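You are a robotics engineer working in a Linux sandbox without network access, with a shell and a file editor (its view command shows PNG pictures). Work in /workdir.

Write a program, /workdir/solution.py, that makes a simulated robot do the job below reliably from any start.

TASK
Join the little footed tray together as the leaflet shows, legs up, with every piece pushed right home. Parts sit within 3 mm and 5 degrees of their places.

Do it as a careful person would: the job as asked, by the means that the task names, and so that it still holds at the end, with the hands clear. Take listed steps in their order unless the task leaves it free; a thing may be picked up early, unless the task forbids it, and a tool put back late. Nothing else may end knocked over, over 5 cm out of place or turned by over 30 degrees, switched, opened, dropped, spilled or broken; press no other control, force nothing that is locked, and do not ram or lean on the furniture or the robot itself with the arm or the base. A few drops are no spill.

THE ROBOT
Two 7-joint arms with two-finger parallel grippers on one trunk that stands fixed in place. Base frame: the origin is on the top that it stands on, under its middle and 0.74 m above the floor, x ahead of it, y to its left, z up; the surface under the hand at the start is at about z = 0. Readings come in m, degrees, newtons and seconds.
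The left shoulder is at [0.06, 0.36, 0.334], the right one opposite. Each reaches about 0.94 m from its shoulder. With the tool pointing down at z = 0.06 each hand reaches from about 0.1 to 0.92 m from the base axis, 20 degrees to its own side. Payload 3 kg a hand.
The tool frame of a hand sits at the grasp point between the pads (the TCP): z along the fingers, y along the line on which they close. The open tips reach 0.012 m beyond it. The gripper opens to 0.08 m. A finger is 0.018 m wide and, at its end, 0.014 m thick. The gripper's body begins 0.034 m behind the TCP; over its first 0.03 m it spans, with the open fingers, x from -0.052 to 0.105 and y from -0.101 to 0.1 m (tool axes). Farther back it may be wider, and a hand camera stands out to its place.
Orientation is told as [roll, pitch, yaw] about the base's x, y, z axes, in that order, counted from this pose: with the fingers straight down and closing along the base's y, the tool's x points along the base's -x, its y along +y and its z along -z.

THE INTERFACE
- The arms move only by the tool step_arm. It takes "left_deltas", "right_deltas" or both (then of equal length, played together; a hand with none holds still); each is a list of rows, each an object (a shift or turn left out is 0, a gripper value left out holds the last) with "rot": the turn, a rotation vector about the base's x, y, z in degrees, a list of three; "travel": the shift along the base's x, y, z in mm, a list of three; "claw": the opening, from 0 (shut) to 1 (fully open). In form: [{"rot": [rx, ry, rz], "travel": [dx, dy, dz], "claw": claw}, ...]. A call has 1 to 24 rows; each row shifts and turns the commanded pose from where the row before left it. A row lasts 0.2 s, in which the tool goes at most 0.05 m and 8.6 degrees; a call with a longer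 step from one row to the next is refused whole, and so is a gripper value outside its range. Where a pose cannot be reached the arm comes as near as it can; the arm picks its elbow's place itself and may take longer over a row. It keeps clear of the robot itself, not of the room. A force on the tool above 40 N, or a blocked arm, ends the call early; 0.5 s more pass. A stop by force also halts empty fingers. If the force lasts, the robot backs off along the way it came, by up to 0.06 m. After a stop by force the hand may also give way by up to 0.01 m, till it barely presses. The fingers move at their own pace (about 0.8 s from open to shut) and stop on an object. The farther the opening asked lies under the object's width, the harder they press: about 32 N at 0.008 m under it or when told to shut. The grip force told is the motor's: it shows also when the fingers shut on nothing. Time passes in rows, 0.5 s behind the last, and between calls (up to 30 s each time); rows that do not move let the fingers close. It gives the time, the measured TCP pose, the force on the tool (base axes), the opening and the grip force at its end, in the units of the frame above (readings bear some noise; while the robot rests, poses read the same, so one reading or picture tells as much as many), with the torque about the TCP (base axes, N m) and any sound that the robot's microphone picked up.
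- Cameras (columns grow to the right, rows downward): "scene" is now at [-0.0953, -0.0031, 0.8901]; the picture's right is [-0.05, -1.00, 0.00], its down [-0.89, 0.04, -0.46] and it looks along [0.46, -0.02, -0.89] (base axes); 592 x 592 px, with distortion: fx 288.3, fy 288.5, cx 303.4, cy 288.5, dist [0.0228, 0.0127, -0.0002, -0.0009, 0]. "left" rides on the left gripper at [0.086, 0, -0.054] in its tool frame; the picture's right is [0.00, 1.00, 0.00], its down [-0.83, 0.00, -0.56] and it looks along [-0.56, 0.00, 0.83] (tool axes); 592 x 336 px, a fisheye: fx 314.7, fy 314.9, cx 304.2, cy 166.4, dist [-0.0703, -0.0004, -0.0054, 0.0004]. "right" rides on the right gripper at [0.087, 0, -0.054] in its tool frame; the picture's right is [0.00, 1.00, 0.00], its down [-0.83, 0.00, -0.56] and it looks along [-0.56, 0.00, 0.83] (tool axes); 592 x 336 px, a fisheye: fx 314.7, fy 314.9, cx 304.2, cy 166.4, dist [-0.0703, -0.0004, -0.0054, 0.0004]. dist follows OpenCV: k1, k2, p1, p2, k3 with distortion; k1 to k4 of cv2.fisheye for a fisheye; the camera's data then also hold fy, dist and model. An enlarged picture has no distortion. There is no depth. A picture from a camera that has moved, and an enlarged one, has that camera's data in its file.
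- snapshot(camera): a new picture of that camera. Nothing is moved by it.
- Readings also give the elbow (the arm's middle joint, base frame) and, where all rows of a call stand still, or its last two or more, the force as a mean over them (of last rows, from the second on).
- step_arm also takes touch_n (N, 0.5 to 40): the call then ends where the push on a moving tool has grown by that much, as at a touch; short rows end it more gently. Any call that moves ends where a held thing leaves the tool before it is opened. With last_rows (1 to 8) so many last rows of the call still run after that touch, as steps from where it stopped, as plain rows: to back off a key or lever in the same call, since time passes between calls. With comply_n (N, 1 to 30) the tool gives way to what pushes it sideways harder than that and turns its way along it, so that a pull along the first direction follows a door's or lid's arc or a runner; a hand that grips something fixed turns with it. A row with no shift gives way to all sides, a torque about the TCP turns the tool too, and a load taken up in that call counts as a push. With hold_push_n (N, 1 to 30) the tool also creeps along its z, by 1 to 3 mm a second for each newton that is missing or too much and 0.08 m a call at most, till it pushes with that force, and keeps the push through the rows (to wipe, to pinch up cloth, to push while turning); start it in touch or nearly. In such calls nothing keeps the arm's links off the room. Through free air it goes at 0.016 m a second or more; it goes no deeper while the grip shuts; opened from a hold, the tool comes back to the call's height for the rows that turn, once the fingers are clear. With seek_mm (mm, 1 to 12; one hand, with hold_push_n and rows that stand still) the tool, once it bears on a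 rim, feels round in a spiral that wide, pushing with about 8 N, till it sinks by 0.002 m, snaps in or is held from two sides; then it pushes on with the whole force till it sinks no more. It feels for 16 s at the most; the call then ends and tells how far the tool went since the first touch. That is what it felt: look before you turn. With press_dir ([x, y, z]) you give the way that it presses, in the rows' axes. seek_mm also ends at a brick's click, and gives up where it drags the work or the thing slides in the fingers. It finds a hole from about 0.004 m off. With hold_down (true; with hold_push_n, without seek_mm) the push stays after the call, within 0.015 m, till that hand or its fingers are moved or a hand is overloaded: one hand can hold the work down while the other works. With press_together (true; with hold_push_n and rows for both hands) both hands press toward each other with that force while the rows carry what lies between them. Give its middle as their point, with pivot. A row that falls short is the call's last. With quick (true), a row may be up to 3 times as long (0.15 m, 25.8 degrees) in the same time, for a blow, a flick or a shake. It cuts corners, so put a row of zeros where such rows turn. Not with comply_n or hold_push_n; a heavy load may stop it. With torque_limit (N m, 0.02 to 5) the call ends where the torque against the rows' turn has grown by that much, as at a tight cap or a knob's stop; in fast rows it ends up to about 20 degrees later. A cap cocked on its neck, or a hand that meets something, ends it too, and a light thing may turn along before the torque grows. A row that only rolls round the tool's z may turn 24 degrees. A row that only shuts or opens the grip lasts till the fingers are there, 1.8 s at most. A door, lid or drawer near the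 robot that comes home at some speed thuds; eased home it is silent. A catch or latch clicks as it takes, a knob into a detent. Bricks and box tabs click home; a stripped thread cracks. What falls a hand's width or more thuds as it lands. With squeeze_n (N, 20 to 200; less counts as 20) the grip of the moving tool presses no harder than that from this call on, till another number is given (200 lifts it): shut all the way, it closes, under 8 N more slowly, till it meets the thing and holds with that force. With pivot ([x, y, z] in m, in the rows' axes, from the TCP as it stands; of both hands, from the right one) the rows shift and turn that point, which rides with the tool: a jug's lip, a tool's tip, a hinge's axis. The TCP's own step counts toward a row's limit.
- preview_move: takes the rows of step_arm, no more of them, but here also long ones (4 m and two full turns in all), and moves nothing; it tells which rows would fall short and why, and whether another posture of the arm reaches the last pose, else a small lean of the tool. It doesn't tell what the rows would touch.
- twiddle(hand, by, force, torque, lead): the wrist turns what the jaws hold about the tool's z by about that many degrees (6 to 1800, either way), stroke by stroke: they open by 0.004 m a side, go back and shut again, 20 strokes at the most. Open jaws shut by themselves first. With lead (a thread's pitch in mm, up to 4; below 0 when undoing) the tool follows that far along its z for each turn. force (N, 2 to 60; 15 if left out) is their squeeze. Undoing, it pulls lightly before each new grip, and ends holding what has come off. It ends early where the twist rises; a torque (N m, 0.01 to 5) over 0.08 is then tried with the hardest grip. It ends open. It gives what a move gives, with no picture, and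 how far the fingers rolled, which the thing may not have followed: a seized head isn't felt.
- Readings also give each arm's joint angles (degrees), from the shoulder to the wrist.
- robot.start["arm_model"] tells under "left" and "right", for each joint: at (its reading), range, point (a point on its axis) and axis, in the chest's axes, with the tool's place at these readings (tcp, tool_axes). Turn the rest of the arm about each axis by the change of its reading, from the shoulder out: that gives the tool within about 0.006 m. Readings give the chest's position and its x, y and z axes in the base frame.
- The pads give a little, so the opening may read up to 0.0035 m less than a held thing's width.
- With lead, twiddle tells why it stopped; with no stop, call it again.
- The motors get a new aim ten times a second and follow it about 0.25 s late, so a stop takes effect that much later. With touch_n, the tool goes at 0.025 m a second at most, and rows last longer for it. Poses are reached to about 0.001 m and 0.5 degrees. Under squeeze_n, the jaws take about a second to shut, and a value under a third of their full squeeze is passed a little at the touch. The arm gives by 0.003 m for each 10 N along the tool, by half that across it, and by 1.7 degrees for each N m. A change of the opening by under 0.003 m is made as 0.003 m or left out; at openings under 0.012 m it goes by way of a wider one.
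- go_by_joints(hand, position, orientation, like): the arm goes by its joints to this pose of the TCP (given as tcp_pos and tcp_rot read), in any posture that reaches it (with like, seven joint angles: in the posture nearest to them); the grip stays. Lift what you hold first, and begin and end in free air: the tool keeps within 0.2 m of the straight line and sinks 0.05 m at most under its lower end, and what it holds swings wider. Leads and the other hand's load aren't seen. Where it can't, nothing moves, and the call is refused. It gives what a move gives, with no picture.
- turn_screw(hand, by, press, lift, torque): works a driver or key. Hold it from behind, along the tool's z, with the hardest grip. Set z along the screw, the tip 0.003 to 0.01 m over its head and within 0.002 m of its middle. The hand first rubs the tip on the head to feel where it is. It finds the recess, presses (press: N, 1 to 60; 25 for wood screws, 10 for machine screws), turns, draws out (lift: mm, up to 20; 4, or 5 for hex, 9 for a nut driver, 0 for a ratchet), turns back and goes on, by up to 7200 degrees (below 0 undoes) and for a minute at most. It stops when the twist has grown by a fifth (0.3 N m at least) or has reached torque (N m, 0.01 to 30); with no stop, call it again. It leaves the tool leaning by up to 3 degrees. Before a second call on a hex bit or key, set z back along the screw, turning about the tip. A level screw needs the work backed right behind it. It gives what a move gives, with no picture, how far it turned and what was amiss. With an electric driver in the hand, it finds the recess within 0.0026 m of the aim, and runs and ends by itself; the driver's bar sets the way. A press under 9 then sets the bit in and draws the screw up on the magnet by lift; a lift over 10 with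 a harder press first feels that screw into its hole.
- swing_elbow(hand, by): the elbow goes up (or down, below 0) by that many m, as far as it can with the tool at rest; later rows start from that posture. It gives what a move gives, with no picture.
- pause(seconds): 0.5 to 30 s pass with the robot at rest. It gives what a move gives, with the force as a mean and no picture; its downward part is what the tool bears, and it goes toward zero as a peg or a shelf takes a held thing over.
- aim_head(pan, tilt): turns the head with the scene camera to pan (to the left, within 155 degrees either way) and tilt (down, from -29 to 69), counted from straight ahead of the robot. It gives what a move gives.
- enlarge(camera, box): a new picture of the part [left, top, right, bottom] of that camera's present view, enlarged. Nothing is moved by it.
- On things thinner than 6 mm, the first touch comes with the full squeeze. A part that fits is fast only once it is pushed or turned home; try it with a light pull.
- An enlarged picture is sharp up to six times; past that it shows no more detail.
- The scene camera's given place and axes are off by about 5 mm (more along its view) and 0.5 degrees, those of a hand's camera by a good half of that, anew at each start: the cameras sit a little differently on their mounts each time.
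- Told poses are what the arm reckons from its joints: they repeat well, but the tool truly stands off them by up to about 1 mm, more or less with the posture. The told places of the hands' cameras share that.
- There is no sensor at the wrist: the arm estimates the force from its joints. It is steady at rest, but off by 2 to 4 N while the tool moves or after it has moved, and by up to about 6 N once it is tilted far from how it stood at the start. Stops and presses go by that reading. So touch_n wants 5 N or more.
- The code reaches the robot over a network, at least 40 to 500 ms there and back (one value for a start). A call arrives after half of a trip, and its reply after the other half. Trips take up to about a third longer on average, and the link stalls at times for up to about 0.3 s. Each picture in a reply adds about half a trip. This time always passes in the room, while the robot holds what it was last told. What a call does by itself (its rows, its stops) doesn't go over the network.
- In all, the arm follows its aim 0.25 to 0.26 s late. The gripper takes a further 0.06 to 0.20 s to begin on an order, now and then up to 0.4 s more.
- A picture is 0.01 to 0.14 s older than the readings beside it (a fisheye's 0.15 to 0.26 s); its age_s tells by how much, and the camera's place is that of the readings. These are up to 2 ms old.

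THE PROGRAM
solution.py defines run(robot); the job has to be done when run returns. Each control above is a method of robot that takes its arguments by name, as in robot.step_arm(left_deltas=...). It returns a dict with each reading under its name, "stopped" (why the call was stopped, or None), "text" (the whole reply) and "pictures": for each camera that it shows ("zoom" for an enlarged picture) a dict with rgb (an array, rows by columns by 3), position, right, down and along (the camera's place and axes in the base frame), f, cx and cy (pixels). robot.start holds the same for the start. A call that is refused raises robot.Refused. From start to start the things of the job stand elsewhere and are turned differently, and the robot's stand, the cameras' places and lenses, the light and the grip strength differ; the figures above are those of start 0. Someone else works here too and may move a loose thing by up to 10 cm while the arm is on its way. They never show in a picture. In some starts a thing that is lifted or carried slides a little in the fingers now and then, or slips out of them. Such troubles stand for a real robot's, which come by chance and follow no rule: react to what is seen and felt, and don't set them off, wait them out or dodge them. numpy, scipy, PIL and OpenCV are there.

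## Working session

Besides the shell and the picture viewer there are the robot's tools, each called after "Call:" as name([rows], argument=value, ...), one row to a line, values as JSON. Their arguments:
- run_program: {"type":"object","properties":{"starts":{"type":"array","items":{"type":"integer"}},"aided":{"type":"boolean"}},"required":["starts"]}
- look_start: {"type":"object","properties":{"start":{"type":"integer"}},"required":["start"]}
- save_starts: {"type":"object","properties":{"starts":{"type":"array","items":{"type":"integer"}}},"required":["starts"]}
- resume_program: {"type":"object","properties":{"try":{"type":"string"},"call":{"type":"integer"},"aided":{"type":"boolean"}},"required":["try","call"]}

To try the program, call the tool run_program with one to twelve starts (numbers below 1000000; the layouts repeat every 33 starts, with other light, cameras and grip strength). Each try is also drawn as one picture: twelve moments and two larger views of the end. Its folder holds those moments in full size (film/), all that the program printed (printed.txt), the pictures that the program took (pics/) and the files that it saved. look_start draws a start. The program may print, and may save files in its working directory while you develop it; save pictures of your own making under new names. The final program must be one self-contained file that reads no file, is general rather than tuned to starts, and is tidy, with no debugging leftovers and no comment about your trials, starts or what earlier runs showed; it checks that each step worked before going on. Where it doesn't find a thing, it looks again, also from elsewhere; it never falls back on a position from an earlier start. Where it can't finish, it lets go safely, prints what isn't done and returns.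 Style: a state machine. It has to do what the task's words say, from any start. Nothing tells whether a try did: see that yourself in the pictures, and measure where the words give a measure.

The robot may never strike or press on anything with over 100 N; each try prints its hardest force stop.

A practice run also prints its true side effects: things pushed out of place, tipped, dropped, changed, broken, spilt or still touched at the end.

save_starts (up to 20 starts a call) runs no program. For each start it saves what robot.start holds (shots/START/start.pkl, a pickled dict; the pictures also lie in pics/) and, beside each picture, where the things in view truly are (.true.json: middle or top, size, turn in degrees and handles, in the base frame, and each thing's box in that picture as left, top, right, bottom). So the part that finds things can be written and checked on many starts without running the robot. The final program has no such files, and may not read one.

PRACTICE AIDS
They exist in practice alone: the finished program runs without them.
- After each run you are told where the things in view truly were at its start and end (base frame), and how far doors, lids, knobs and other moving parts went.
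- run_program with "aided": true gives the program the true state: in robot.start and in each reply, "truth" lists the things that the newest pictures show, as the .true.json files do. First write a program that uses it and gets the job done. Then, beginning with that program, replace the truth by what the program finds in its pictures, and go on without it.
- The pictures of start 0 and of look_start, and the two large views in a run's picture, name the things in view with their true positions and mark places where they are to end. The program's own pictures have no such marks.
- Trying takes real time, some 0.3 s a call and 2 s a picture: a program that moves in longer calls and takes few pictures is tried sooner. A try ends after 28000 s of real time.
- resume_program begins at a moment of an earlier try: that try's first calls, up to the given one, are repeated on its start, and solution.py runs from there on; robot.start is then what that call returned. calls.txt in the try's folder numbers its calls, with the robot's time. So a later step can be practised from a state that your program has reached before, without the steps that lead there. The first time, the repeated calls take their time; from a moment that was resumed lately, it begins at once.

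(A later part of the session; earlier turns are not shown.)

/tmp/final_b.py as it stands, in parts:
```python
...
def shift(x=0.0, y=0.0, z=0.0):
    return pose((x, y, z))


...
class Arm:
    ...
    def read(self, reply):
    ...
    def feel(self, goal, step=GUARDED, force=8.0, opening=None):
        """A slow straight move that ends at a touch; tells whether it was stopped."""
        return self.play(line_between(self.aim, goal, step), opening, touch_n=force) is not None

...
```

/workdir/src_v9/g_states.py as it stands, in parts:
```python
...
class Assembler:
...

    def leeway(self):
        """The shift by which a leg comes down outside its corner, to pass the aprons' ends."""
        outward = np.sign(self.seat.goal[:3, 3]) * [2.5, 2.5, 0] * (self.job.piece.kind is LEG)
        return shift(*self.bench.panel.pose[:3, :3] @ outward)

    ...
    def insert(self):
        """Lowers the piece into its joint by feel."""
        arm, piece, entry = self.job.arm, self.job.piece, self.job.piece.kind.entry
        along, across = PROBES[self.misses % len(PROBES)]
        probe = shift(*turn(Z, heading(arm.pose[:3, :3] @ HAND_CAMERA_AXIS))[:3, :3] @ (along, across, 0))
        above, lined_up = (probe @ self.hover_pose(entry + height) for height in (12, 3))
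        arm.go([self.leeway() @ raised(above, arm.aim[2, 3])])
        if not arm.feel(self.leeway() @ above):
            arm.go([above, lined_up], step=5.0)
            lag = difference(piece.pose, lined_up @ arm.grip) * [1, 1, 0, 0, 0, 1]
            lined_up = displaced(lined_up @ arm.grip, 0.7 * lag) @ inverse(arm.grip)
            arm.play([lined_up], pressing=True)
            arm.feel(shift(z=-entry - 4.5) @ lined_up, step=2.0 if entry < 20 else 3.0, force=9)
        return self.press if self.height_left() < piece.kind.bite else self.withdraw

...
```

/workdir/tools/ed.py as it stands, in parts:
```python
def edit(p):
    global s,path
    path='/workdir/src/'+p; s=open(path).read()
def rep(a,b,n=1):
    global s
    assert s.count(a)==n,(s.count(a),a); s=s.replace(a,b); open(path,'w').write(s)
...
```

```bash
cd /workdir && python - <<'EOF'
exec(open('tools/ed.py').read())
edit('g_states.py')
rep('''    def leeway(self):
        """The shift by which a leg comes down outside its corner, to pass the aprons' ends."""
        outward = np.sign(self.seat.goal[:3, 3]) * [2.5, 2.5, 0] * (self.job.piece.kind is LEG)
''','''    def leeway(self, size=2.5):
        """The shift out of its corner that keeps a leg clear of the aprons' ends."""
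        outward = np.sign(self.seat.goal[:3, 3]) * [size, size, 0] * (self.job.piece.kind is LEG)
''')
rep('''            arm.feel(shift(z=-entry - 4.5) @ lined_up, step=2.0 if entry < 20 else 3.0, force=9)
''','''            arm.feel(self.leeway(1.0) @ shift(z=-entry - 4.5) @ lined_up, step=2.0 if entry < 20 else 3.0, force=9)
''')
EOF
./build.sh final && awk 'length>120' solution.py | wc -l && cp solution.py /tmp/final_c.py && rm -rf src_v10 && cp -r src src_v10
```

```text
2081 solution.py
0
```

Call:
run_program(starts=[114,115,116,117,118,119])

```text
start 114: the program ran to its end; ended at 1819 s after 950 calls; force stops 0; side effects: none; picture: runs/050_start114/film.png
truly, at the start (base frame, m): footed tray panel middle [0.573, 0.021, 0.01], turned -94.0 degrees; square leg middle [0.584, -0.197, 0.07], turned 88.0 degrees; square leg middle [0.571, 0.259, 0.07], turned 93.0 degrees; square leg middle [0.578, -0.397, 0.07], turned 88.0 degrees; square leg middle [0.559, 0.459, 0.07], turned 93.0 degrees; long apron middle [0.634, -0.299, 0.028], turned 88.0 degrees; short apron middle [0.691, -0.3, 0.028], turned 88.0 degrees; long stretcher middle [0.524, -0.295, 0.022], turned 88.0 degrees; foot runner middle [0.463, -0.293, 0.023], turned 88.0 degrees; long apron middle [0.618, 0.362, 0.028], turned 93.0 degrees; short apron middle [0.674, 0.365, 0.028], turned 93.0 degrees; long stretcher middle [0.508, 0.356, 0.022], turned 93.0 degrees; foot runner middle [0.476, 0.351, 0.019], turned -85.0 degrees; first footed tray board middle [0.579, -0.297, 0.009], turned 88.0 degrees; second footed tray board middle [0.563, 0.359, 0.009], turned 93.0 degrees
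truly, at the end (base frame, m): footed tray panel middle [0.574, 0.021, 0.01], turned -94.0 degrees; square leg middle [0.497, -0.077, 0.072], turned 86.0 degrees; square leg middle [0.651, 0.119, 0.072], turned 86.0 degrees; square leg middle [0.511, 0.128, 0.072], turned 86.0 degrees; long apron middle [0.644, 0.017, 0.032], turned 86.0 degrees; short apron middle [0.567, -0.082, 0.032], turned -4.0 degrees; long stretcher middle [0.644, 0.017, 0.081], turned 86.0 degrees; foot runner middle [0.567, -0.082, 0.127], turned -4.0 degrees; long apron middle [0.504, 0.026, 0.032], turned 86.0 degrees; short apron middle [0.581, 0.124, 0.032], turned 176.0 degrees; long stretcher middle [0.504, 0.026, 0.081], turned 86.0 degrees; foot runner middle [0.581, 0.123, 0.127], turned -4.0 degrees
Joined a long apron.
Joined a long apron.
Joined a short apron.
Joined a short apron.
Joined a leg.
Joined a leg.
Setback: the right arm was stopped: stopped in row 4 (right hand): the held thing left the tool; the commanded pose is now the measured one.
Joined a leg.
Setback: the right arm was stopped: stopped in row 23 (right hand): the held thing left the tool; the commanded pose is now the measured one.
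Setback: the right arm was stopped: stopped in row 6 (right hand): the held thing left the tool; the commanded pose is now the measured one.
Joined a leg.
Joined a stretcher.
Joined a stretcher.
Joined a foot runner.
Joined a foot runner.
Not joined: 1 x long apron

start 115: the program ran to its end; ended at 2045 s after 817 calls; force stops 1, the hardest at 126 N; side effects: sb leg1 on the floor; sb leg2 on the floor; sb long1 on the floor; picture: runs/050_start115/film.png
truly, at the start (base frame, m): footed tray panel middle [0.556, 0.029, 0.01], turned 169.0 degrees; square leg middle [0.58, -0.193, 0.07], turned 92.0 degrees; square leg middle [0.552, 0.255, 0.07], turned 86.0 degrees; square leg middle [0.586, -0.393, 0.07], turned 92.0 degrees; square leg middle [0.565, 0.454, 0.07], turned 86.0 degrees; long apron middle [0.636, -0.291, 0.028], turned 92.0 degrees; short apron middle [0.693, -0.289, 0.028], turned 92.0 degrees; long stretcher middle [0.526, -0.295, 0.022], turned 92.0 degrees; foot runner middle [0.465, -0.297, 0.023], turned 92.0 degrees; long apron middle [0.611, 0.351, 0.028], turned 86.0 degrees; short apron middle [0.668, 0.347, 0.028], turned 86.0 degrees; long stretcher middle [0.502, 0.358, 0.022], turned 86.0 degrees; foot runner middle [0.414, 0.272, 0.015], turned 112.0 degrees; first footed tray board middle [0.581, -0.293, 0.009], turned 92.0 degrees; second footed tray board middle [0.556, 0.354, 0.009], turned 86.0 degrees; footed tray leaflet middle [0.234, 0.075, 0.133], turned 92.0 degrees
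truly, at the end (base frame, m): footed tray panel middle [0.627, -0.047, 0.01], turned 180.0 degrees; square leg middle [0.511, -0.117, 0.072], turned 90.0 degrees; square leg middle [1.096, -0.487, -0.729], turned 177.0 degrees; square leg middle [1.173, -1.303, -0.729], turned 18.0 degrees; square leg middle [0.565, 0.454, 0.07], turned 86.0 degrees; long apron middle [0.386, -0.207, 0.009], turned 26.0 degrees; short apron middle [0.491, -0.352, 0.034], turned 158.0 degrees; long stretcher middle [0.526, -0.295, 0.022], turned 92.0 degrees; foot runner middle [0.467, -0.297, 0.023], turned 94.0 degrees; long apron middle [0.95, -0.066, -0.736], turned 15.0 degrees; short apron middle [0.408, 0.188, 0.004], turned 130.0 degrees; long stretcher middle [0.501, 0.358, 0.022], turned 86.0 degrees; foot runner middle [0.413, 0.275, 0.015], turned 113.0 degrees
Joined a long apron.
Joined a long apron.
Joined a short apron.
Joined a short apron.
Joined a leg.
Joined a leg.
Joined a leg.
Setback: a joined leg is not where it was.
Not joined: 2 x long apron, 2 x short apron, 4 x leg, 2 x stretcher, 2 x foot runner

start 116: the program ran to its end; ended at 885 s after 526 calls; force stops 0; side effects: none; picture: runs/050_start116/film.png
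truly, at the start (base frame, m): footed tray panel middle [0.538, 0.006, 0.01], turned 7.0 degrees; square leg middle [0.566, -0.194, 0.07], turned 95.0 degrees; square leg middle [0.581, 0.208, 0.07], turned 97.0 degrees; square leg middle [0.584, -0.393, 0.07], turned 95.0 degrees; square leg middle [0.556, 0.406, 0.07], turned 97.0 degrees; long apron middle [0.628, -0.288, 0.028], turned 95.0 degrees; short apron middle [0.685, -0.283, 0.028], turned 95.0 degrees; long stretcher middle [0.518, -0.299, 0.022], turned 95.0 degrees; foot runner middle [0.422, -0.387, 0.013], turned 120.0 degrees; long apron middle [0.621, 0.314, 0.028], turned 97.0 degrees; short apron middle [0.678, 0.321, 0.028], turned 97.0 degrees; long stretcher middle [0.512, 0.3, 0.022], turned 97.0 degrees; foot runner middle [0.414, 0.307, 0.018], turned 69.0 degrees; first footed tray board middle [0.573, -0.293, 0.009], turned 95.0 degrees; second footed tray board middle [0.567, 0.307, 0.009], turned 97.0 degrees
truly, at the end (base frame, m): footed tray panel middle [0.537, 0.006, 0.01], turned 7.0 degrees; square leg middle [0.649, -0.05, 0.072], turned 97.0 degrees; square leg middle [0.631, 0.089, 0.072], turned 97.0 degrees; square leg middle [0.444, -0.076, 0.072], turned 97.0 degrees; square leg middle [0.426, 0.063, 0.072], turned 97.0 degrees; long apron middle [0.546, -0.063, 0.032], turned 7.0 degrees; short apron middle [0.435, -0.007, 0.032], turned 97.0 degrees; long stretcher middle [0.547, -0.063, 0.081], turned 7.0 degrees; foot runner middle [0.436, -0.007, 0.127], turned 97.0 degrees; long apron middle [0.528, 0.076, 0.032], turned -173.0 degrees; short apron middle [0.64, 0.019, 0.032], turned 97.0 degrees; long stretcher middle [0.529, 0.075, 0.081], turned -173.0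 degrees; foot runner middle [0.64, 0.02, 0.127], turned -83.0 degrees
Joined a long apron.
Joined a long apron.
Joined a short apron.
Joined a short apron.
Joined a leg.
Joined a leg.
Joined a leg.
Joined a leg.
Joined a stretcher.
Joined a stretcher.
Joined a foot runner.
Joined a foot runner.
The tray is joined.

start 117: the program ran to its end; ended at 901 s after 538 calls; force stops 0; side effects: none; picture: runs/050_start117/film.png
truly, at the start (base frame, m): footed tray panel middle [0.542, -0.035, 0.01], turned -4.0 degrees; square leg middle [0.557, -0.249, 0.07], turned 88.0 degrees; square leg middle [0.567, 0.149, 0.07], turned 91.0 degrees; square leg middle [0.55, -0.449, 0.07], turned 88.0 degrees; square leg middle [0.565, 0.349, 0.07], turned 91.0 degrees; long apron middle [0.607, -0.351, 0.028], turned 88.0 degrees; short apron middle [0.664, -0.353, 0.028], turned 88.0 degrees; long stretcher middle [0.497, -0.347, 0.022], turned 88.0 degrees; foot runner middle [0.436, -0.345, 0.023], turned 88.0 degrees; long apron middle [0.619, 0.249, 0.028], turned 91.0 degrees; short apron middle [0.676, 0.25, 0.028], turned 91.0 degrees; long stretcher middle [0.509, 0.248, 0.022], turned 91.0 degrees; foot runner middle [0.431, 0.368, 0.015], turned 78.0 degrees; second footed tray board middle [0.564, 0.249, 0.009], turned 91.0 degrees; first footed tray board middle [0.552, -0.349, 0.009], turned 88.0 degrees; footed tray leaflet middle [0.233, 0.053, 0.133], turned 105.0 degrees
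truly, at the end (base frame, m): footed tray panel middle [0.542, -0.035, 0.01], turned -4.0 degrees; square leg middle [0.435, -0.098, 0.072], turned 86.0 degrees; square leg middle [0.65, 0.028, 0.072], turned 86.0 degrees; square leg middle [0.641, -0.112, 0.072], turned 86.0 degrees; square leg middle [0.445, 0.041, 0.072], turned 86.0 degrees; long apron middle [0.538, -0.105, 0.032], turned -4.0 degrees; short apron middle [0.645, -0.042, 0.032], turned 86.0 degrees; long stretcher middle [0.538, -0.105, 0.081], turned -4.0 degrees; foot runner middle [0.646, -0.042, 0.127], turned 86.0 degrees; long apron middle [0.547, 0.035, 0.032], turned 176.0 degrees; short apron middle [0.44, -0.029, 0.032], turned 86.0 degrees; long stretcher middle [0.547, 0.035, 0.081], turned 177.0 degrees; foot runner middle [0.44, -0.029, 0.127], turned 86.0 degrees
Joined a long apron.
Joined a long apron.
Joined a short apron.
Joined a short apron.
Joined a leg.
Joined a leg.
Setback: a joined leg is not where it was.
Joined a leg.
Joined a leg.
Joined a leg.
Joined a stretcher.
Joined a stretcher.
Joined a foot runner.
Joined a foot runner.
The tray is joined.

start 118: the program ran to its end; ended at 1308 s after 688 calls; force stops 0; side effects: none; picture: runs/050_start118/film.png
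truly, at the start (base frame, m): footed tray panel middle [0.548, 0.04, 0.01], turned 161.0 degrees; square leg middle [0.549, -0.192, 0.07], turned 98.0 degrees; square leg middle [0.543, 0.252, 0.07], turned 85.0 degrees; square leg middle [0.577, -0.39, 0.07], turned 98.0 degrees; square leg middle [0.562, 0.451, 0.07], turned 85.0 degrees; long apron middle [0.615, -0.284, 0.028], turned 98.0 degrees; short apron middle [0.672, -0.276, 0.028], turned 98.0 degrees; long stretcher middle [0.507, -0.299, 0.022], turned 98.0 degrees; foot runner middle [0.446, -0.308, 0.023], turned 98.0 degrees; long apron middle [0.605, 0.346, 0.028], turned 85.0 degrees; short apron middle [0.662, 0.341, 0.028], turned 85.0 degrees; long stretcher middle [0.496, 0.356, 0.022], turned 85.0 degrees; foot runner middle [0.404, 0.407, 0.013], turned -102.0 degrees; first footed tray board middle [0.561, -0.292, 0.009], turned 98.0 degrees; second footed tray board middle [0.551, 0.351, 0.009], turned 85.0 degrees; footed tray leaflet middle [0.242, 0.065, 0.133], turned 96.0 degrees
truly, at the end (base frame, m): footed tray panel middle [0.548, 0.04, 0.01], turned 161.0 degrees; square leg middle [0.429, 0.007, 0.072], turned 71.0 degrees; square leg middle [0.669, 0.074, 0.072], turned 71.0 degrees; square leg middle [0.624, -0.059, 0.072], turned 71.0 degrees; square leg middle [0.474, 0.14, 0.072], turned -109.0 degrees; long apron middle [0.526, -0.026, 0.032], turned 161.0 degrees; short apron middle [0.646, 0.007, 0.032], turned 71.0 degrees; long stretcher middle [0.526, -0.025, 0.081], turned 161.0 degrees; foot runner middle [0.646, 0.007, 0.127], turned 71.0 degrees; long apron middle [0.571, 0.107, 0.032], turned -19.0 degrees; short apron middle [0.451, 0.074, 0.032],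 turned 71.0 degrees; long stretcher middle [0.572, 0.106, 0.081], turned 161.0 degrees; foot runner middle [0.451, 0.074, 0.127], turned -109.0 degrees
Setback: the left arm was stopped: stopped in row 3 (left hand): the held thing left the tool; the commanded pose is now the measured one.
Joined a long apron.
Joined a long apron.
Joined a short apron.
Joined a short apron.
Joined a leg.
Joined a leg.
Setback: the left arm was stopped: stopped in row 8 (left hand): the held thing left the tool; the commanded pose is now the measured one.
Joined a leg.
Joined a leg.
Joined a stretcher.
Joined a stretcher.
Joined a foot runner.
Setback: the left arm was stopped: stopped in row 6 (left hand): the held thing left the tool; the commanded pose is now the measured one.
Joined a foot runner.
The tray is joined.

start 119: the program ran to its end; ended at 831 s after 479 calls; force stops 0; side effects: none; picture: runs/050_start119/film.png
truly, at the start (base frame, m): footed tray panel middle [0.522, -0.059, 0.01], turned 14.0 degrees; square leg middle [0.536, -0.281, 0.07], turned 103.0 degrees; square leg middle [0.568, 0.156, 0.07], turned 94.0 degrees; square leg middle [0.582, -0.475, 0.07], turned 103.0 degrees; square leg middle [0.556, 0.356, 0.07], turned 94.0 degrees; long apron middle [0.611, -0.366, 0.028], turned 103.0 degrees; short apron middle [0.666, -0.353, 0.028], turned 103.0 degrees; long stretcher middle [0.504, -0.391, 0.022], turned 103.0 degrees; foot runner middle [0.458, -0.477, 0.021], turned -77.0 degrees; long apron middle [0.615, 0.259, 0.028], turned 94.0 degrees; short apron middle [0.672, 0.263, 0.028], turned 94.0 degrees; long stretcher middle [0.505, 0.252, 0.022], turned 94.0 degrees; foot runner middle [0.467, 0.221, 0.02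], turned 95.0 degrees; first footed tray board middle [0.557, -0.378, 0.009], turned 103.0 degrees; second footed tray board middle [0.56, 0.256, 0.009], turned 94.0 degrees
truly, at the end (base frame, m): footed tray panel middle [0.522, -0.059, 0.01], turned 14.0 degrees; square leg middle [0.439, -0.152, 0.072], turned 104.0 degrees; square leg middle [0.405, -0.016, 0.072], turned 104.0 degrees; square leg middle [0.639, -0.102, 0.072], turned -166.0 degrees; square leg middle [0.605, 0.034, 0.072], turned 104.0 degrees; long apron middle [0.539, -0.127, 0.032], turned 14.0 degrees; short apron middle [0.422, -0.084, 0.032], turned 104.0 degrees; long stretcher middle [0.539, -0.127, 0.081], turned -166.0 degrees; foot runner middle [0.422, -0.084, 0.127], turned -76.0 degrees; long apron middle [0.505, 0.008, 0.032], turned 14.0 degrees; short apron middle [0.622, -0.034, 0.032], turned 104.0 degrees; long stretcher middle [0.505, 0.008, 0.081], turned 14.0 degrees; foot runner middle [0.622, -0.034, 0.127], turned 104.0 degrees
Joined a long apron.
Joined a long apron.
Joined a short apron.
Joined a short apron.
Joined a leg.
Joined a leg.
Joined a leg.
Joined a leg.
Joined a stretcher.
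Joined a stretcher.
Joined a foot runner.
Joined a foot runner.
The tray is joined.
```

View /workdir/runs/050_start115/film.png

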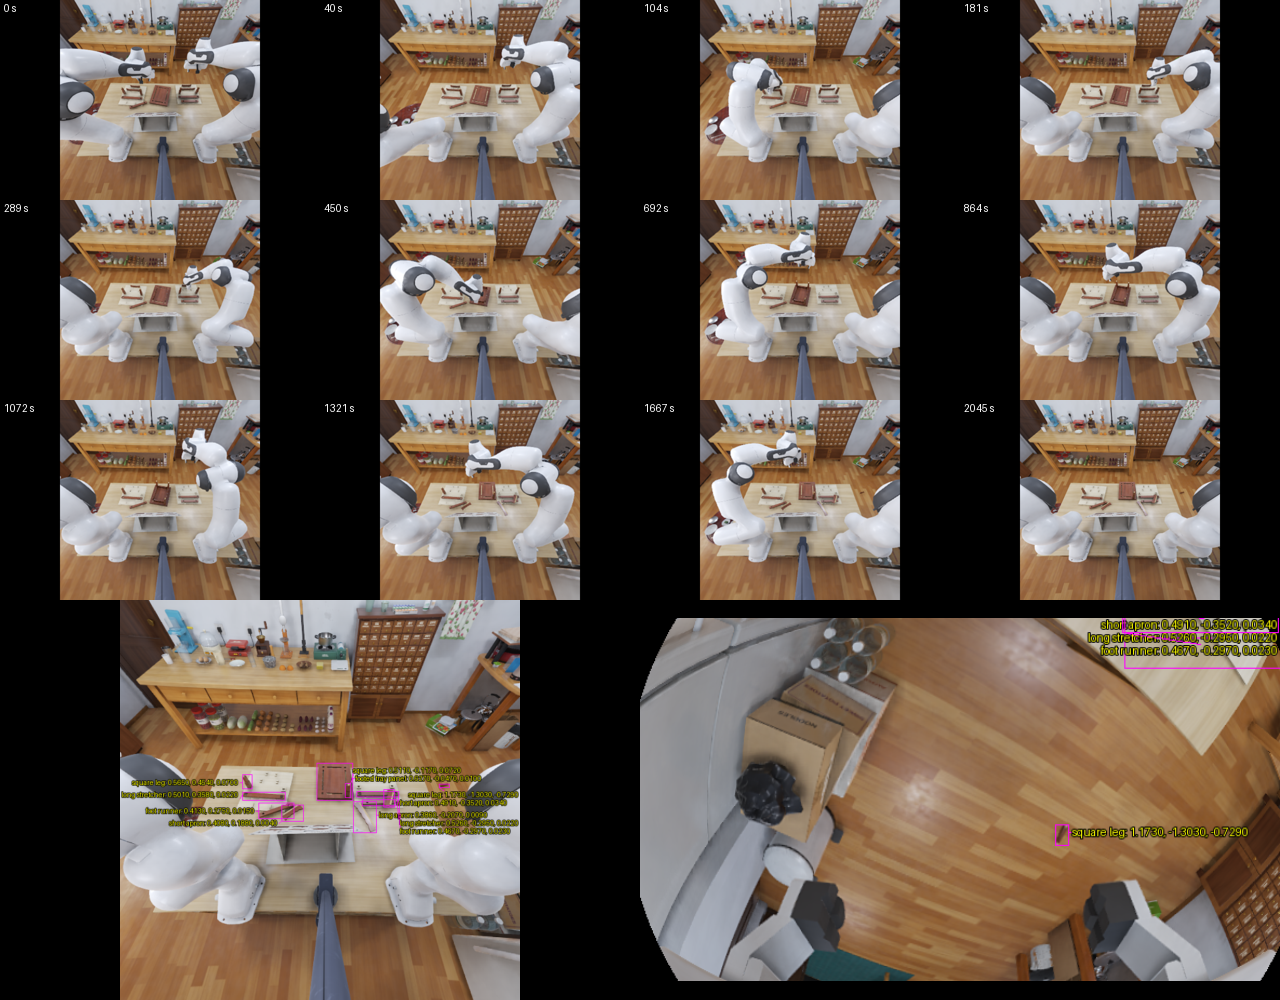

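```bash
cd /workdir && for s in 114 115 117; do echo == $s; cat runs/050_start$s/printed.txt | cut -c1-200; ls runs/050_start$s/pics | wc -l; done; grep -v "step_arm$\|preview_move$\|pause$\|enlarge$" runs/050_start115/calls.txt | head -20; cat src/z_dev.py
```

```text
== 114
Joined a long apron.
Joined a long apron.
Joined a short apron.
Joined a short apron.
Joined a leg.
Joined a leg.
Setback: the right arm was stopped: stopped in row 4 (right hand): the held thing left the tool; the commanded pose is now the measured one.
Joined a leg.
Setback: the right arm was stopped: stopped in row 23 (right hand): the held thing left the tool; the commanded pose is now the measured one.
Setback: the right arm was stopped: stopped in row 6 (right hand): the held thing left the tool; the commanded pose is now the measured one.
Joined a leg.
Joined a stretcher.
Joined a stretcher.
Joined a foot runner.
Joined a foot runner.
Not joined: 1 x long apron
376
== 115
Joined a long apron.
Joined a long apron.
Joined a short apron.
Joined a short apron.
Joined a leg.
Joined a leg.
Joined a leg.
Setback: a joined leg is not where it was.
Not joined: 2 x long apron, 2 x short apron, 4 x leg, 2 x stretcher, 2 x foot runner
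364
== 117
Joined a long apron.
Joined a long apron.
Joined a short apron.
Joined a short apron.
Joined a leg.
Joined a leg.
Setback: a joined leg is not where it was.
Joined a leg.
Joined a leg.
Joined a leg.
Joined a stretcher.
Joined a stretcher.
Joined a foot runner.
Joined a foot runner.
The tray is joined.
212
3 10.6 s snapshot
7 20.0 s snapshot
24 52.9 s go_by_joints
78 175.8 s go_by_joints
108 235.8 s go_by_joints
125 273.9 s go_by_joints
337 651.4 s go_by_joints
366 727.8 s go_by_joints
438 928.2 s go_by_joints
485 1042.9 s go_by_joints
512 1103.1 s go_by_joints
591 1364.7 s go_by_joints
644 1533.5 s go_by_joints
693 1676.7 s go_by_joints
721 1765.4 s go_by_joints
763 1899.7 s go_by_joints
790 1970.8 s go_by_joints
817 2044.6 s go_by_joints


# ======== development hooks (not part of the final program) ========
import pickle, time, traceback, builtins
np.set_printoptions(precision=1, suppress=True, linewidth=200)
LOG = dict(pics=[], events=[])
DEV = {}
def _d(T):
    return '%s %s' % (T[:3, 3].round(1), Rotation.from_matrix(T[:3, :3]).as_euler('xyz', degrees=True).round(1))
def _world(A):
    b = A.bench
    return [(t.name, t.pose.copy(), getattr(t, 'place', None), getattr(t, 'lost', False), t.shape is LOADED_BOARD) for t in [b.panel, b.leaflet] + b.boards + b.pieces if t]
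def _wrap(obj, name, after):
    f = getattr(obj, name)
    def g(*a, **k):
        r = f(*a, **k); after(r, *a, **k); return r
    setattr(obj, name, g)
def _hooks(A):
    rig = A.rig; G = globals(); n = [0]
    def pic(p, camera, box=None):
        LOG['pics'].append(dict(camera=camera, box=box, picture=p, state=DEV.get('state'), world=_world(A), mounts=[a.mount_error.copy() for a in rig.arms] + [rig.scene_error.copy()],
            arms=[(a.pose, a.gap, a.elbow, a.held and A.bench.pieces.index(a.held), a.grip) for a in rig.arms], truth=DEV.get('truth')))
        print('   pic', len(LOG['pics']) - 1, camera)
    _wrap(rig, 'picture', pic)
    def call(r, control, **k):
        n[0] += 1
        if r.get('truth'): DEV['truth'] = r['truth']
        if 'clock' in r: DEV['clock'] = r['clock']
        if control == 'step_arm':
            a = rig.arms['right_deltas' in k]
            known = ('clock', 'left_', 'right_', 'chest', 'head')
            extra = [l for l in r['text'].split('\n') if l and not l.startswith(known) and 'joints allow a turn' not in l]
            if 'touch_n' in k or extra or DEV.get('state') in ('insert', 'grasp', 'drag'):
                print('    %s %s F%s gap %.1f j%s %s' % (a.side[0], _d(a.pose @ TOOL_DOWN), np.array(r[a.side + '_force']), a.gap, np.array(r[a.side + '_joint angles'])[:3].round().astype(int), ' | '.join(extra)[:170]))
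            if DEV.get('state') == 'insert' and a.held: print('      off', difference(A.bench.panel.pose @ A.seat.goal, a.held.pose).round(2).tolist(), 'view', round(heading(a.pose[:3, :3] @ HAND_CAMERA_AXIS)))
            for l in extra:
                if 'leant' in l or 'heard' in l: DEV['notes'].append('%.0f %s' % (r['clock'], l))
        if control == 'go_by_joints': print('    straighten', k['hand'], r[k['hand'] + '_joint angles'], r['stopped'])
    _wrap(rig, 'call', call)
    for a in rig.arms:
        _wrap(a, 'reaches', lambda r, stops, a=a: r or print('   unreachable', a.side, [a.polar(s).round() for s in stops], a.strain(stops).round(2)))
    _wrap(rig.robot, 'preview_move', lambda r, **k: 'fall short' in r['text'] and print('   preview:', r['text'][:200].replace('\n', ' | '))) if hasattr(rig.robot, 'preview_move') else 0
    tr = G['track']
    def track(views, things, scenery, doubt, frame=None):
        t = things[0]; f = shift(*t.middle) if frame is None else frame; p = t.pose
        q = tr(views, things, scenery, doubt, frame)
        if not DEV.get('hunting'): print('   track', t.name, len(things), 'q %.2f' % q, difference(np.eye(4), inverse(f) @ t.pose @ inverse(p) @ f), 'sd', doubt[0])
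        return q
    G['track'] = track
    hu = G['hunt']
    def hunt(views, thing, *a, **k):
        DEV['hunting'] = 1; t0 = time.time(); q = hu(views, thing, *a, **k); DEV['hunting'] = 0
        print('   hunt', thing.name, 'q %.2f' % q, _d(thing.pose @ lengthwise(thing)), '%.1fs' % (time.time() - t0)); return q
    G['hunt'] = hunt
    _wrap(A, 'calibrate', lambda r, *a: print('   mounts', [np.round(m, 2).tolist() for m in [x.mount_error for x in rig.arms] + [rig.scene_error]]))
    def mis(r, piece):
        if np.abs(r[1]).max() < 15: print('   misfit', piece.name, 'xy %.1f z %.1f..%.1f' % (np.linalg.norm(r[1][:, :2], axis=1).max(), r[1][:, 2].min(), r[1][:, 2].max()))
    _wrap(Bench, 'misfit', lambda r, b, piece: mis(r, piece))
    _wrap(A, 'insert', lambda r: print('   height left %.1f' % A.height_left()))
    for name in STATES:
        def mk(name, f):
            def g(*a):
                DEV['state'] = name; j = A.job
                print('[%s] t=%.0f cpu=%.0f' % (name, DEV.get('clock', 0), time.process_time() - DEV['t0']), ('%s %s cost %.2f open %d place %s' % (j.arm.side, j.piece.name, j.grasp.cost, j.grasp.opening, j.place)) if name in ('approach', 'drag') else '')
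                if DEV.get('stop') and DEV['stop'](A, name): return None
                try: return f(*a)
                except (ValueError, IndexError, cv2.error): print(traceback.format_exc()); raise
            return g
        if hasattr(A, name): setattr(A, name, mk(name, getattr(A, name)))
STATES = 'survey calibrate sweep press withdraw step_aside drag search choose approach grasp carry line_up insert release hand_over set_down recover inspect finish find_tray nudge'.split()
def run(robot):
    DEV.clear(); DEV['notes'] = []; DEV['t0'] = time.process_time(); LOG['pics'].clear()
    out = open('log.txt', 'w'); tail = []
    def pr(*a, **k):
        s = ' '.join(str(x) for x in a); out.write(s + '\n'); out.flush()
        if s.startswith(('Setback', 'Not', 'The tray', 'Traceback')): tail.append(s)
    globals()['print'] = pr
    globals()['MAX_SETBACKS'] = globals().get('_MAX', 6)
    A = Assembler(robot); _hooks(A); globals().get('_setup', lambda A: 0)(A)
    try:
        A.run()
    except Exception:
        pr(traceback.format_exc())
    LOG['world'] = _world(A); LOG['start'] = dict(robot.start)
    pickle.dump(LOG, open('log.pkl', 'wb'))
    builtins.print('\n'.join([t[:90] if t[0] == 'S' else t for t in tail[:4] + tail[4:][-2:]] + DEV['notes'][:3]))
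```

```bash
cd /workdir && ls runs/050_start115/pics | grep png | tr '\n' ' ' | cut -c1-3500; echo; awk '$2>560 && $2<1330' runs/050_start115/calls.txt | awk '{printf "%s:%s:%s ",$1,$2,$4}' | sed 's/step_arm/s/g; s/preview_move/pv/g; s/pause/p/g; s/enlarge/E/g; s/go_by_joints/J/g'
```

```text
000_left.png 000_right.png 000_scene.png 005_scene.png 006_zoom.png 007_zoom.png 008_zoom.png 010_scene.png 011_zoom.png 016_zoom.png 021_zoom.png 026_zoom.png 037_zoom.png 042_zoom.png 047_zoom.png 053_zoom.png 063_zoom.png 064_zoom.png 079_zoom.png 080_zoom.png 084_zoom.png 089_zoom.png 094_zoom.png 104_zoom.png 114_zoom.png 115_zoom.png 129_zoom.png 130_zoom.png 140_zoom.png 144_zoom.png 149_zoom.png 158_zoom.png 167_zoom.png 168_zoom.png 179_zoom.png 180_zoom.png 191_zoom.png 192_zoom.png 203_zoom.png 204_zoom.png 215_zoom.png 216_zoom.png 229_zoom.png 230_zoom.png 238_zoom.png 247_zoom.png 248_zoom.png 261_zoom.png 262_zoom.png 266_zoom.png 270_zoom.png 274_zoom.png 282_zoom.png 291_zoom.png 292_zoom.png 302_zoom.png 303_zoom.png 316_zoom.png 317_zoom.png 324_zoom.png 333_zoom.png 334_zoom.png 347_zoom.png 348_zoom.png 352_zoom.png 360_zoom.png 361_zoom.png 374_zoom.png 375_zoom.png 387_zoom.png 391_zoom.png 395_zoom.png 400_zoom.png 404_zoom.png 408_zoom.png 413_zoom.png 419_zoom.png 423_zoom.png 427_zoom.png 432_zoom.png 437_zoom.png 441_zoom.png 445_zoom.png 450_zoom.png 455_zoom.png 459_zoom.png 463_zoom.png 468_zoom.png 469_zoom.png 470_zoom.png 471_zoom.png 472_zoom.png 476_zoom.png 480_zoom.png 485_zoom.png 490_zoom.png 494_zoom.png 498_zoom.png 502_zoom.png 507_zoom.png 508_zoom.png 513_zoom.png 517_zoom.png 521_zoom.png 525_zoom.png 530_zoom.png 534_zoom.png 542_zoom.png 546_zoom.png 550_zoom.png 555_zoom.png 559_zoom.png 563_zoom.png 570_zoom.png 574_zoom.png 578_zoom.png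 586_zoom.png 600_zoom.png 604_zoom.png 609_zoom.png 617_zoom.png 621_zoom.png 626_zoom.png 630_zoom.png 631_zoom.png 636_zoom.png 640_zoom.png 645_zoom.png 650_zoom.png 651_zoom.png 652_zoom.png 653_zoom.png 657_zoom.png 662_zoom.png 666_zoom.png 670_zoom.png 671_zoom.png 675_zoom.png 679_zoom.png 683_zoom.png 688_zoom.png 692_zoom.png 696_zoom.png 700_zoom.png 705_zoom.png 709_zoom.png 713_zoom.png 717_zoom.png 722_zoom.png 726_zoom.png 730_zoom.png 734_zoom.png 742_zoom.png 746_zoom.png 750_zoom.png 759_zoom.png 763_zoom.png 767_zoom.png 771_zoom.png 775_zoom.png 779_zoom.png 788_zoom.png 792_zoom.png 796_zoom.png 803_zoom.png 807_zoom.png 811_zoom.png 816_zoom.png 820_zoom.png 824_zoom.png 831_zoom.png 835_zoom.png 839_zoom.png 843_zoom.png 847_zoom.png 851_zoom.png 859_zoom.png 863_zoom.png 867_zoom.png 871_zoom.png 875_zoom.png 879_zoom.png 

284:560.5:s 285:564.2:s 286:565.9:s 287:567.5:s 288:568.0:pv 289:571.4:s 290:572.8:p 291:573.2:E 292:573.9:E 293:575.8:s 294:577.8:s 295:579.7:s 296:580.8:s 297:583.0:s 298:584.7:s 299:586.0:s 300:587.6:s 301:589.9:s 302:591.5:s 303:592.9:p 304:593.3:E 305:594.1:E 306:595.0:pv 307:598.2:s 308:599.6:p 309:600.0:E 310:602.3:s 311:606.0:s 312:607.7:s 313:609.4:s 314:609.8:pv 315:614.3:s 316:615.6:p 317:616.0:E 318:616.7:E 319:618.6:s 320:620.6:s 321:622.5:s 322:623.6:s 323:625.9:s 324:627.5:s 325:628.8:s 326:630.2:s 327:632.5:s 328:634.2:s 329:635.6:p 330:635.9:E 331:636.7:E 332:639.1:p 333:642.0:s 334:642.4:pv 335:648.2:s 336:649.7:s 337:651.4:J 338:651.8:pv 339:657.5:s 340:659.3:s 341:660.7:p 342:661.1:E 343:661.6:pv 344:665.7:s 345:667.1:p 346:667.5:E 347:668.0:pv 348:672.5:s 349:673.9:p 350:674.2:E 351:690.5:pv 352:692.1:s 353:693.5:p 354:693.9:E 355:694.4:pv 356:698.9:s 357:700.2:p 358:700.6:E 359:701.2:pv 360:705.7:s 361:707.0:p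 362:707.4:E 363:718.9:pv 364:724.5:s 365:726.2:s 366:727.8:J 367:728.1:E 368:732.3:pv 369:738.0:s 370:739.7:s 371:741.0:p 372:741.4:E 373:742.0:pv 374:746.5:s 375:747.9:p 376:748.3:E 377:748.8:pv 378:753.7:s 379:755.1:p 380:755.5:E 381:767.8:pv 382:773.5:s 383:776.9:s 384:777.3:E 385:781.8:pv 386:787.5:s 387:789.2:s 388:790.5:p 389:790.9:E 390:791.5:pv 391:796.0:s 392:797.3:p 393:797.7:E 394:798.3:pv 395:803.2:s 396:804.6:p 397:804.9:E 398:816.7:pv 399:822.5:s 400:825.9:s 401:826.3:E 402:829.9:pv 403:835.7:s 404:836.9:s 405:838.3:p 406:838.7:E 407:839.3:pv 408:843.7:s 409:845.1:p 410:845.5:E 411:846.0:pv 412:850.9:s 413:852.3:p 414:852.7:E 415:864.4:pv 416:870.1:s 417:874.0:s 418:874.3:E 419:878.4:E 420:881.6:E 421:886.1:E 422:889.2:E 423:891.8:pv 424:895.8:s 425:897.2:p 426:897.5:E 427:898.1:pv 428:903.4:s 429:904.8:p 430:905.1:E 431:905.7:pv 432:909.8:s 433:911.1:p 434:911.5:E 435:918.2:pv 436:923.9:s 437:926.6:s 438:928.2:J 439:928.6:E 440:931.4:pv 441:935.7:s 442:937.0:p 443:937.4:E 444:938.0:pv 445:942.6:s 446:944.0:p 447:944.4:E 448:945.0:pv 449:949.8:s 450:951.2:p 451:951.6:E 452:958.7:pv 453:964.3:s 454:967.0:s 455:967.4:E 456:970.1:E 457:972.8:pv 458:978.5:s 459:979.6:s 460:981.0:p 461:981.3:E 462:981.9:pv 463:986.0:s 464:987.4:p 465:987.7:E 466:988.3:pv 467:992.4:s 468:993.8:p 469:994.1:E 470:1004.8:pv 471:1008.9:s 472:1010.3:p 473:1010.7:E 474:1011.2:pv 475:1014.9:s 476:1016.3:p 477:1016.6:E 478:1017.2:pv 479:1020.9:s 480:1022.3:p 481:1022.6:E 482:1032.7:pv 483:1038.3:s 484:1040.6:s 485:1042.9:J 486:1043.3:pv 487:1048.8:s 488:1050.1:p 489:1050.5:E 490:1051.1:pv 491:1054.0:s 492:1055.4:p 493:1055.8:E 494:1056.3:pv 495:1058.8:s 496:1060.2:p 497:1060.6:E 498:1068.6:pv 499:1071.6:s 500:1073.0:p 501:1073.4:E 502:1074.0:pv 503:1078.9:s 504:1080.3:p 505:1080.7:E 506:1081.2:pv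 507:1085.7:s 508:1087.1:p 509:1087.5:E 510:1095.0:pv 511:1100.3:s 512:1103.1:J 513:1103.5:pv 514:1109.0:s 515:1110.3:p 516:1110.7:E 517:1111.3:pv 518:1113.7:s 519:1115.1:p 520:1115.5:E 521:1116.0:pv 522:1118.9:s 523:1120.4:p 524:1120.8:E 525:1128.7:pv 526:1134.3:s 527:1137.8:s 528:1138.2:pv 529:1143.8:s 530:1145.2:p 531:1145.6:E 532:1149.9:s 533:1153.6:s 534:1154.8:s 535:1156.5:s 536:1157.1:pv 537:1161.2:s 538:1165.8:s 539:1167.3:s 540:1169.6:s 541:1171.2:s 542:1171.7:pv 543:1176.3:s 544:1177.7:p 545:1178.0:E 546:1178.6:pv 547:1183.5:s 548:1184.9:p 549:1185.3:E 550:1185.8:pv 551:1190.7:s 552:1192.1:p 553:1192.5:E 554:1223.0:pv 555:1228.9:s 556:1231.9:s 557:1232.3:pv 558:1238.0:s 559:1239.6:s 560:1241.0:p 561:1241.4:E 562:1242.0:pv 563:1246.4:s 564:1247.8:p 565:1248.2:E 566:1248.7:pv 567:1253.3:s 568:1254.7:p 569:1255.0:E 570:1285.6:pv 571:1291.3:s 572:1294.4:s 573:1294.8:E 574:1297.7:E 575:1300.6:pv 576:1306.3:s 577:1307.3:s 578:1308.7:p 579:1309.0:E 580:1309.6:pv 581:1314.1:s 582:1315.4:p 583:1315.8:E 584:1316.4:pv 585:1321.2:s 586:1322.6:p 587:1323.0:E 
```

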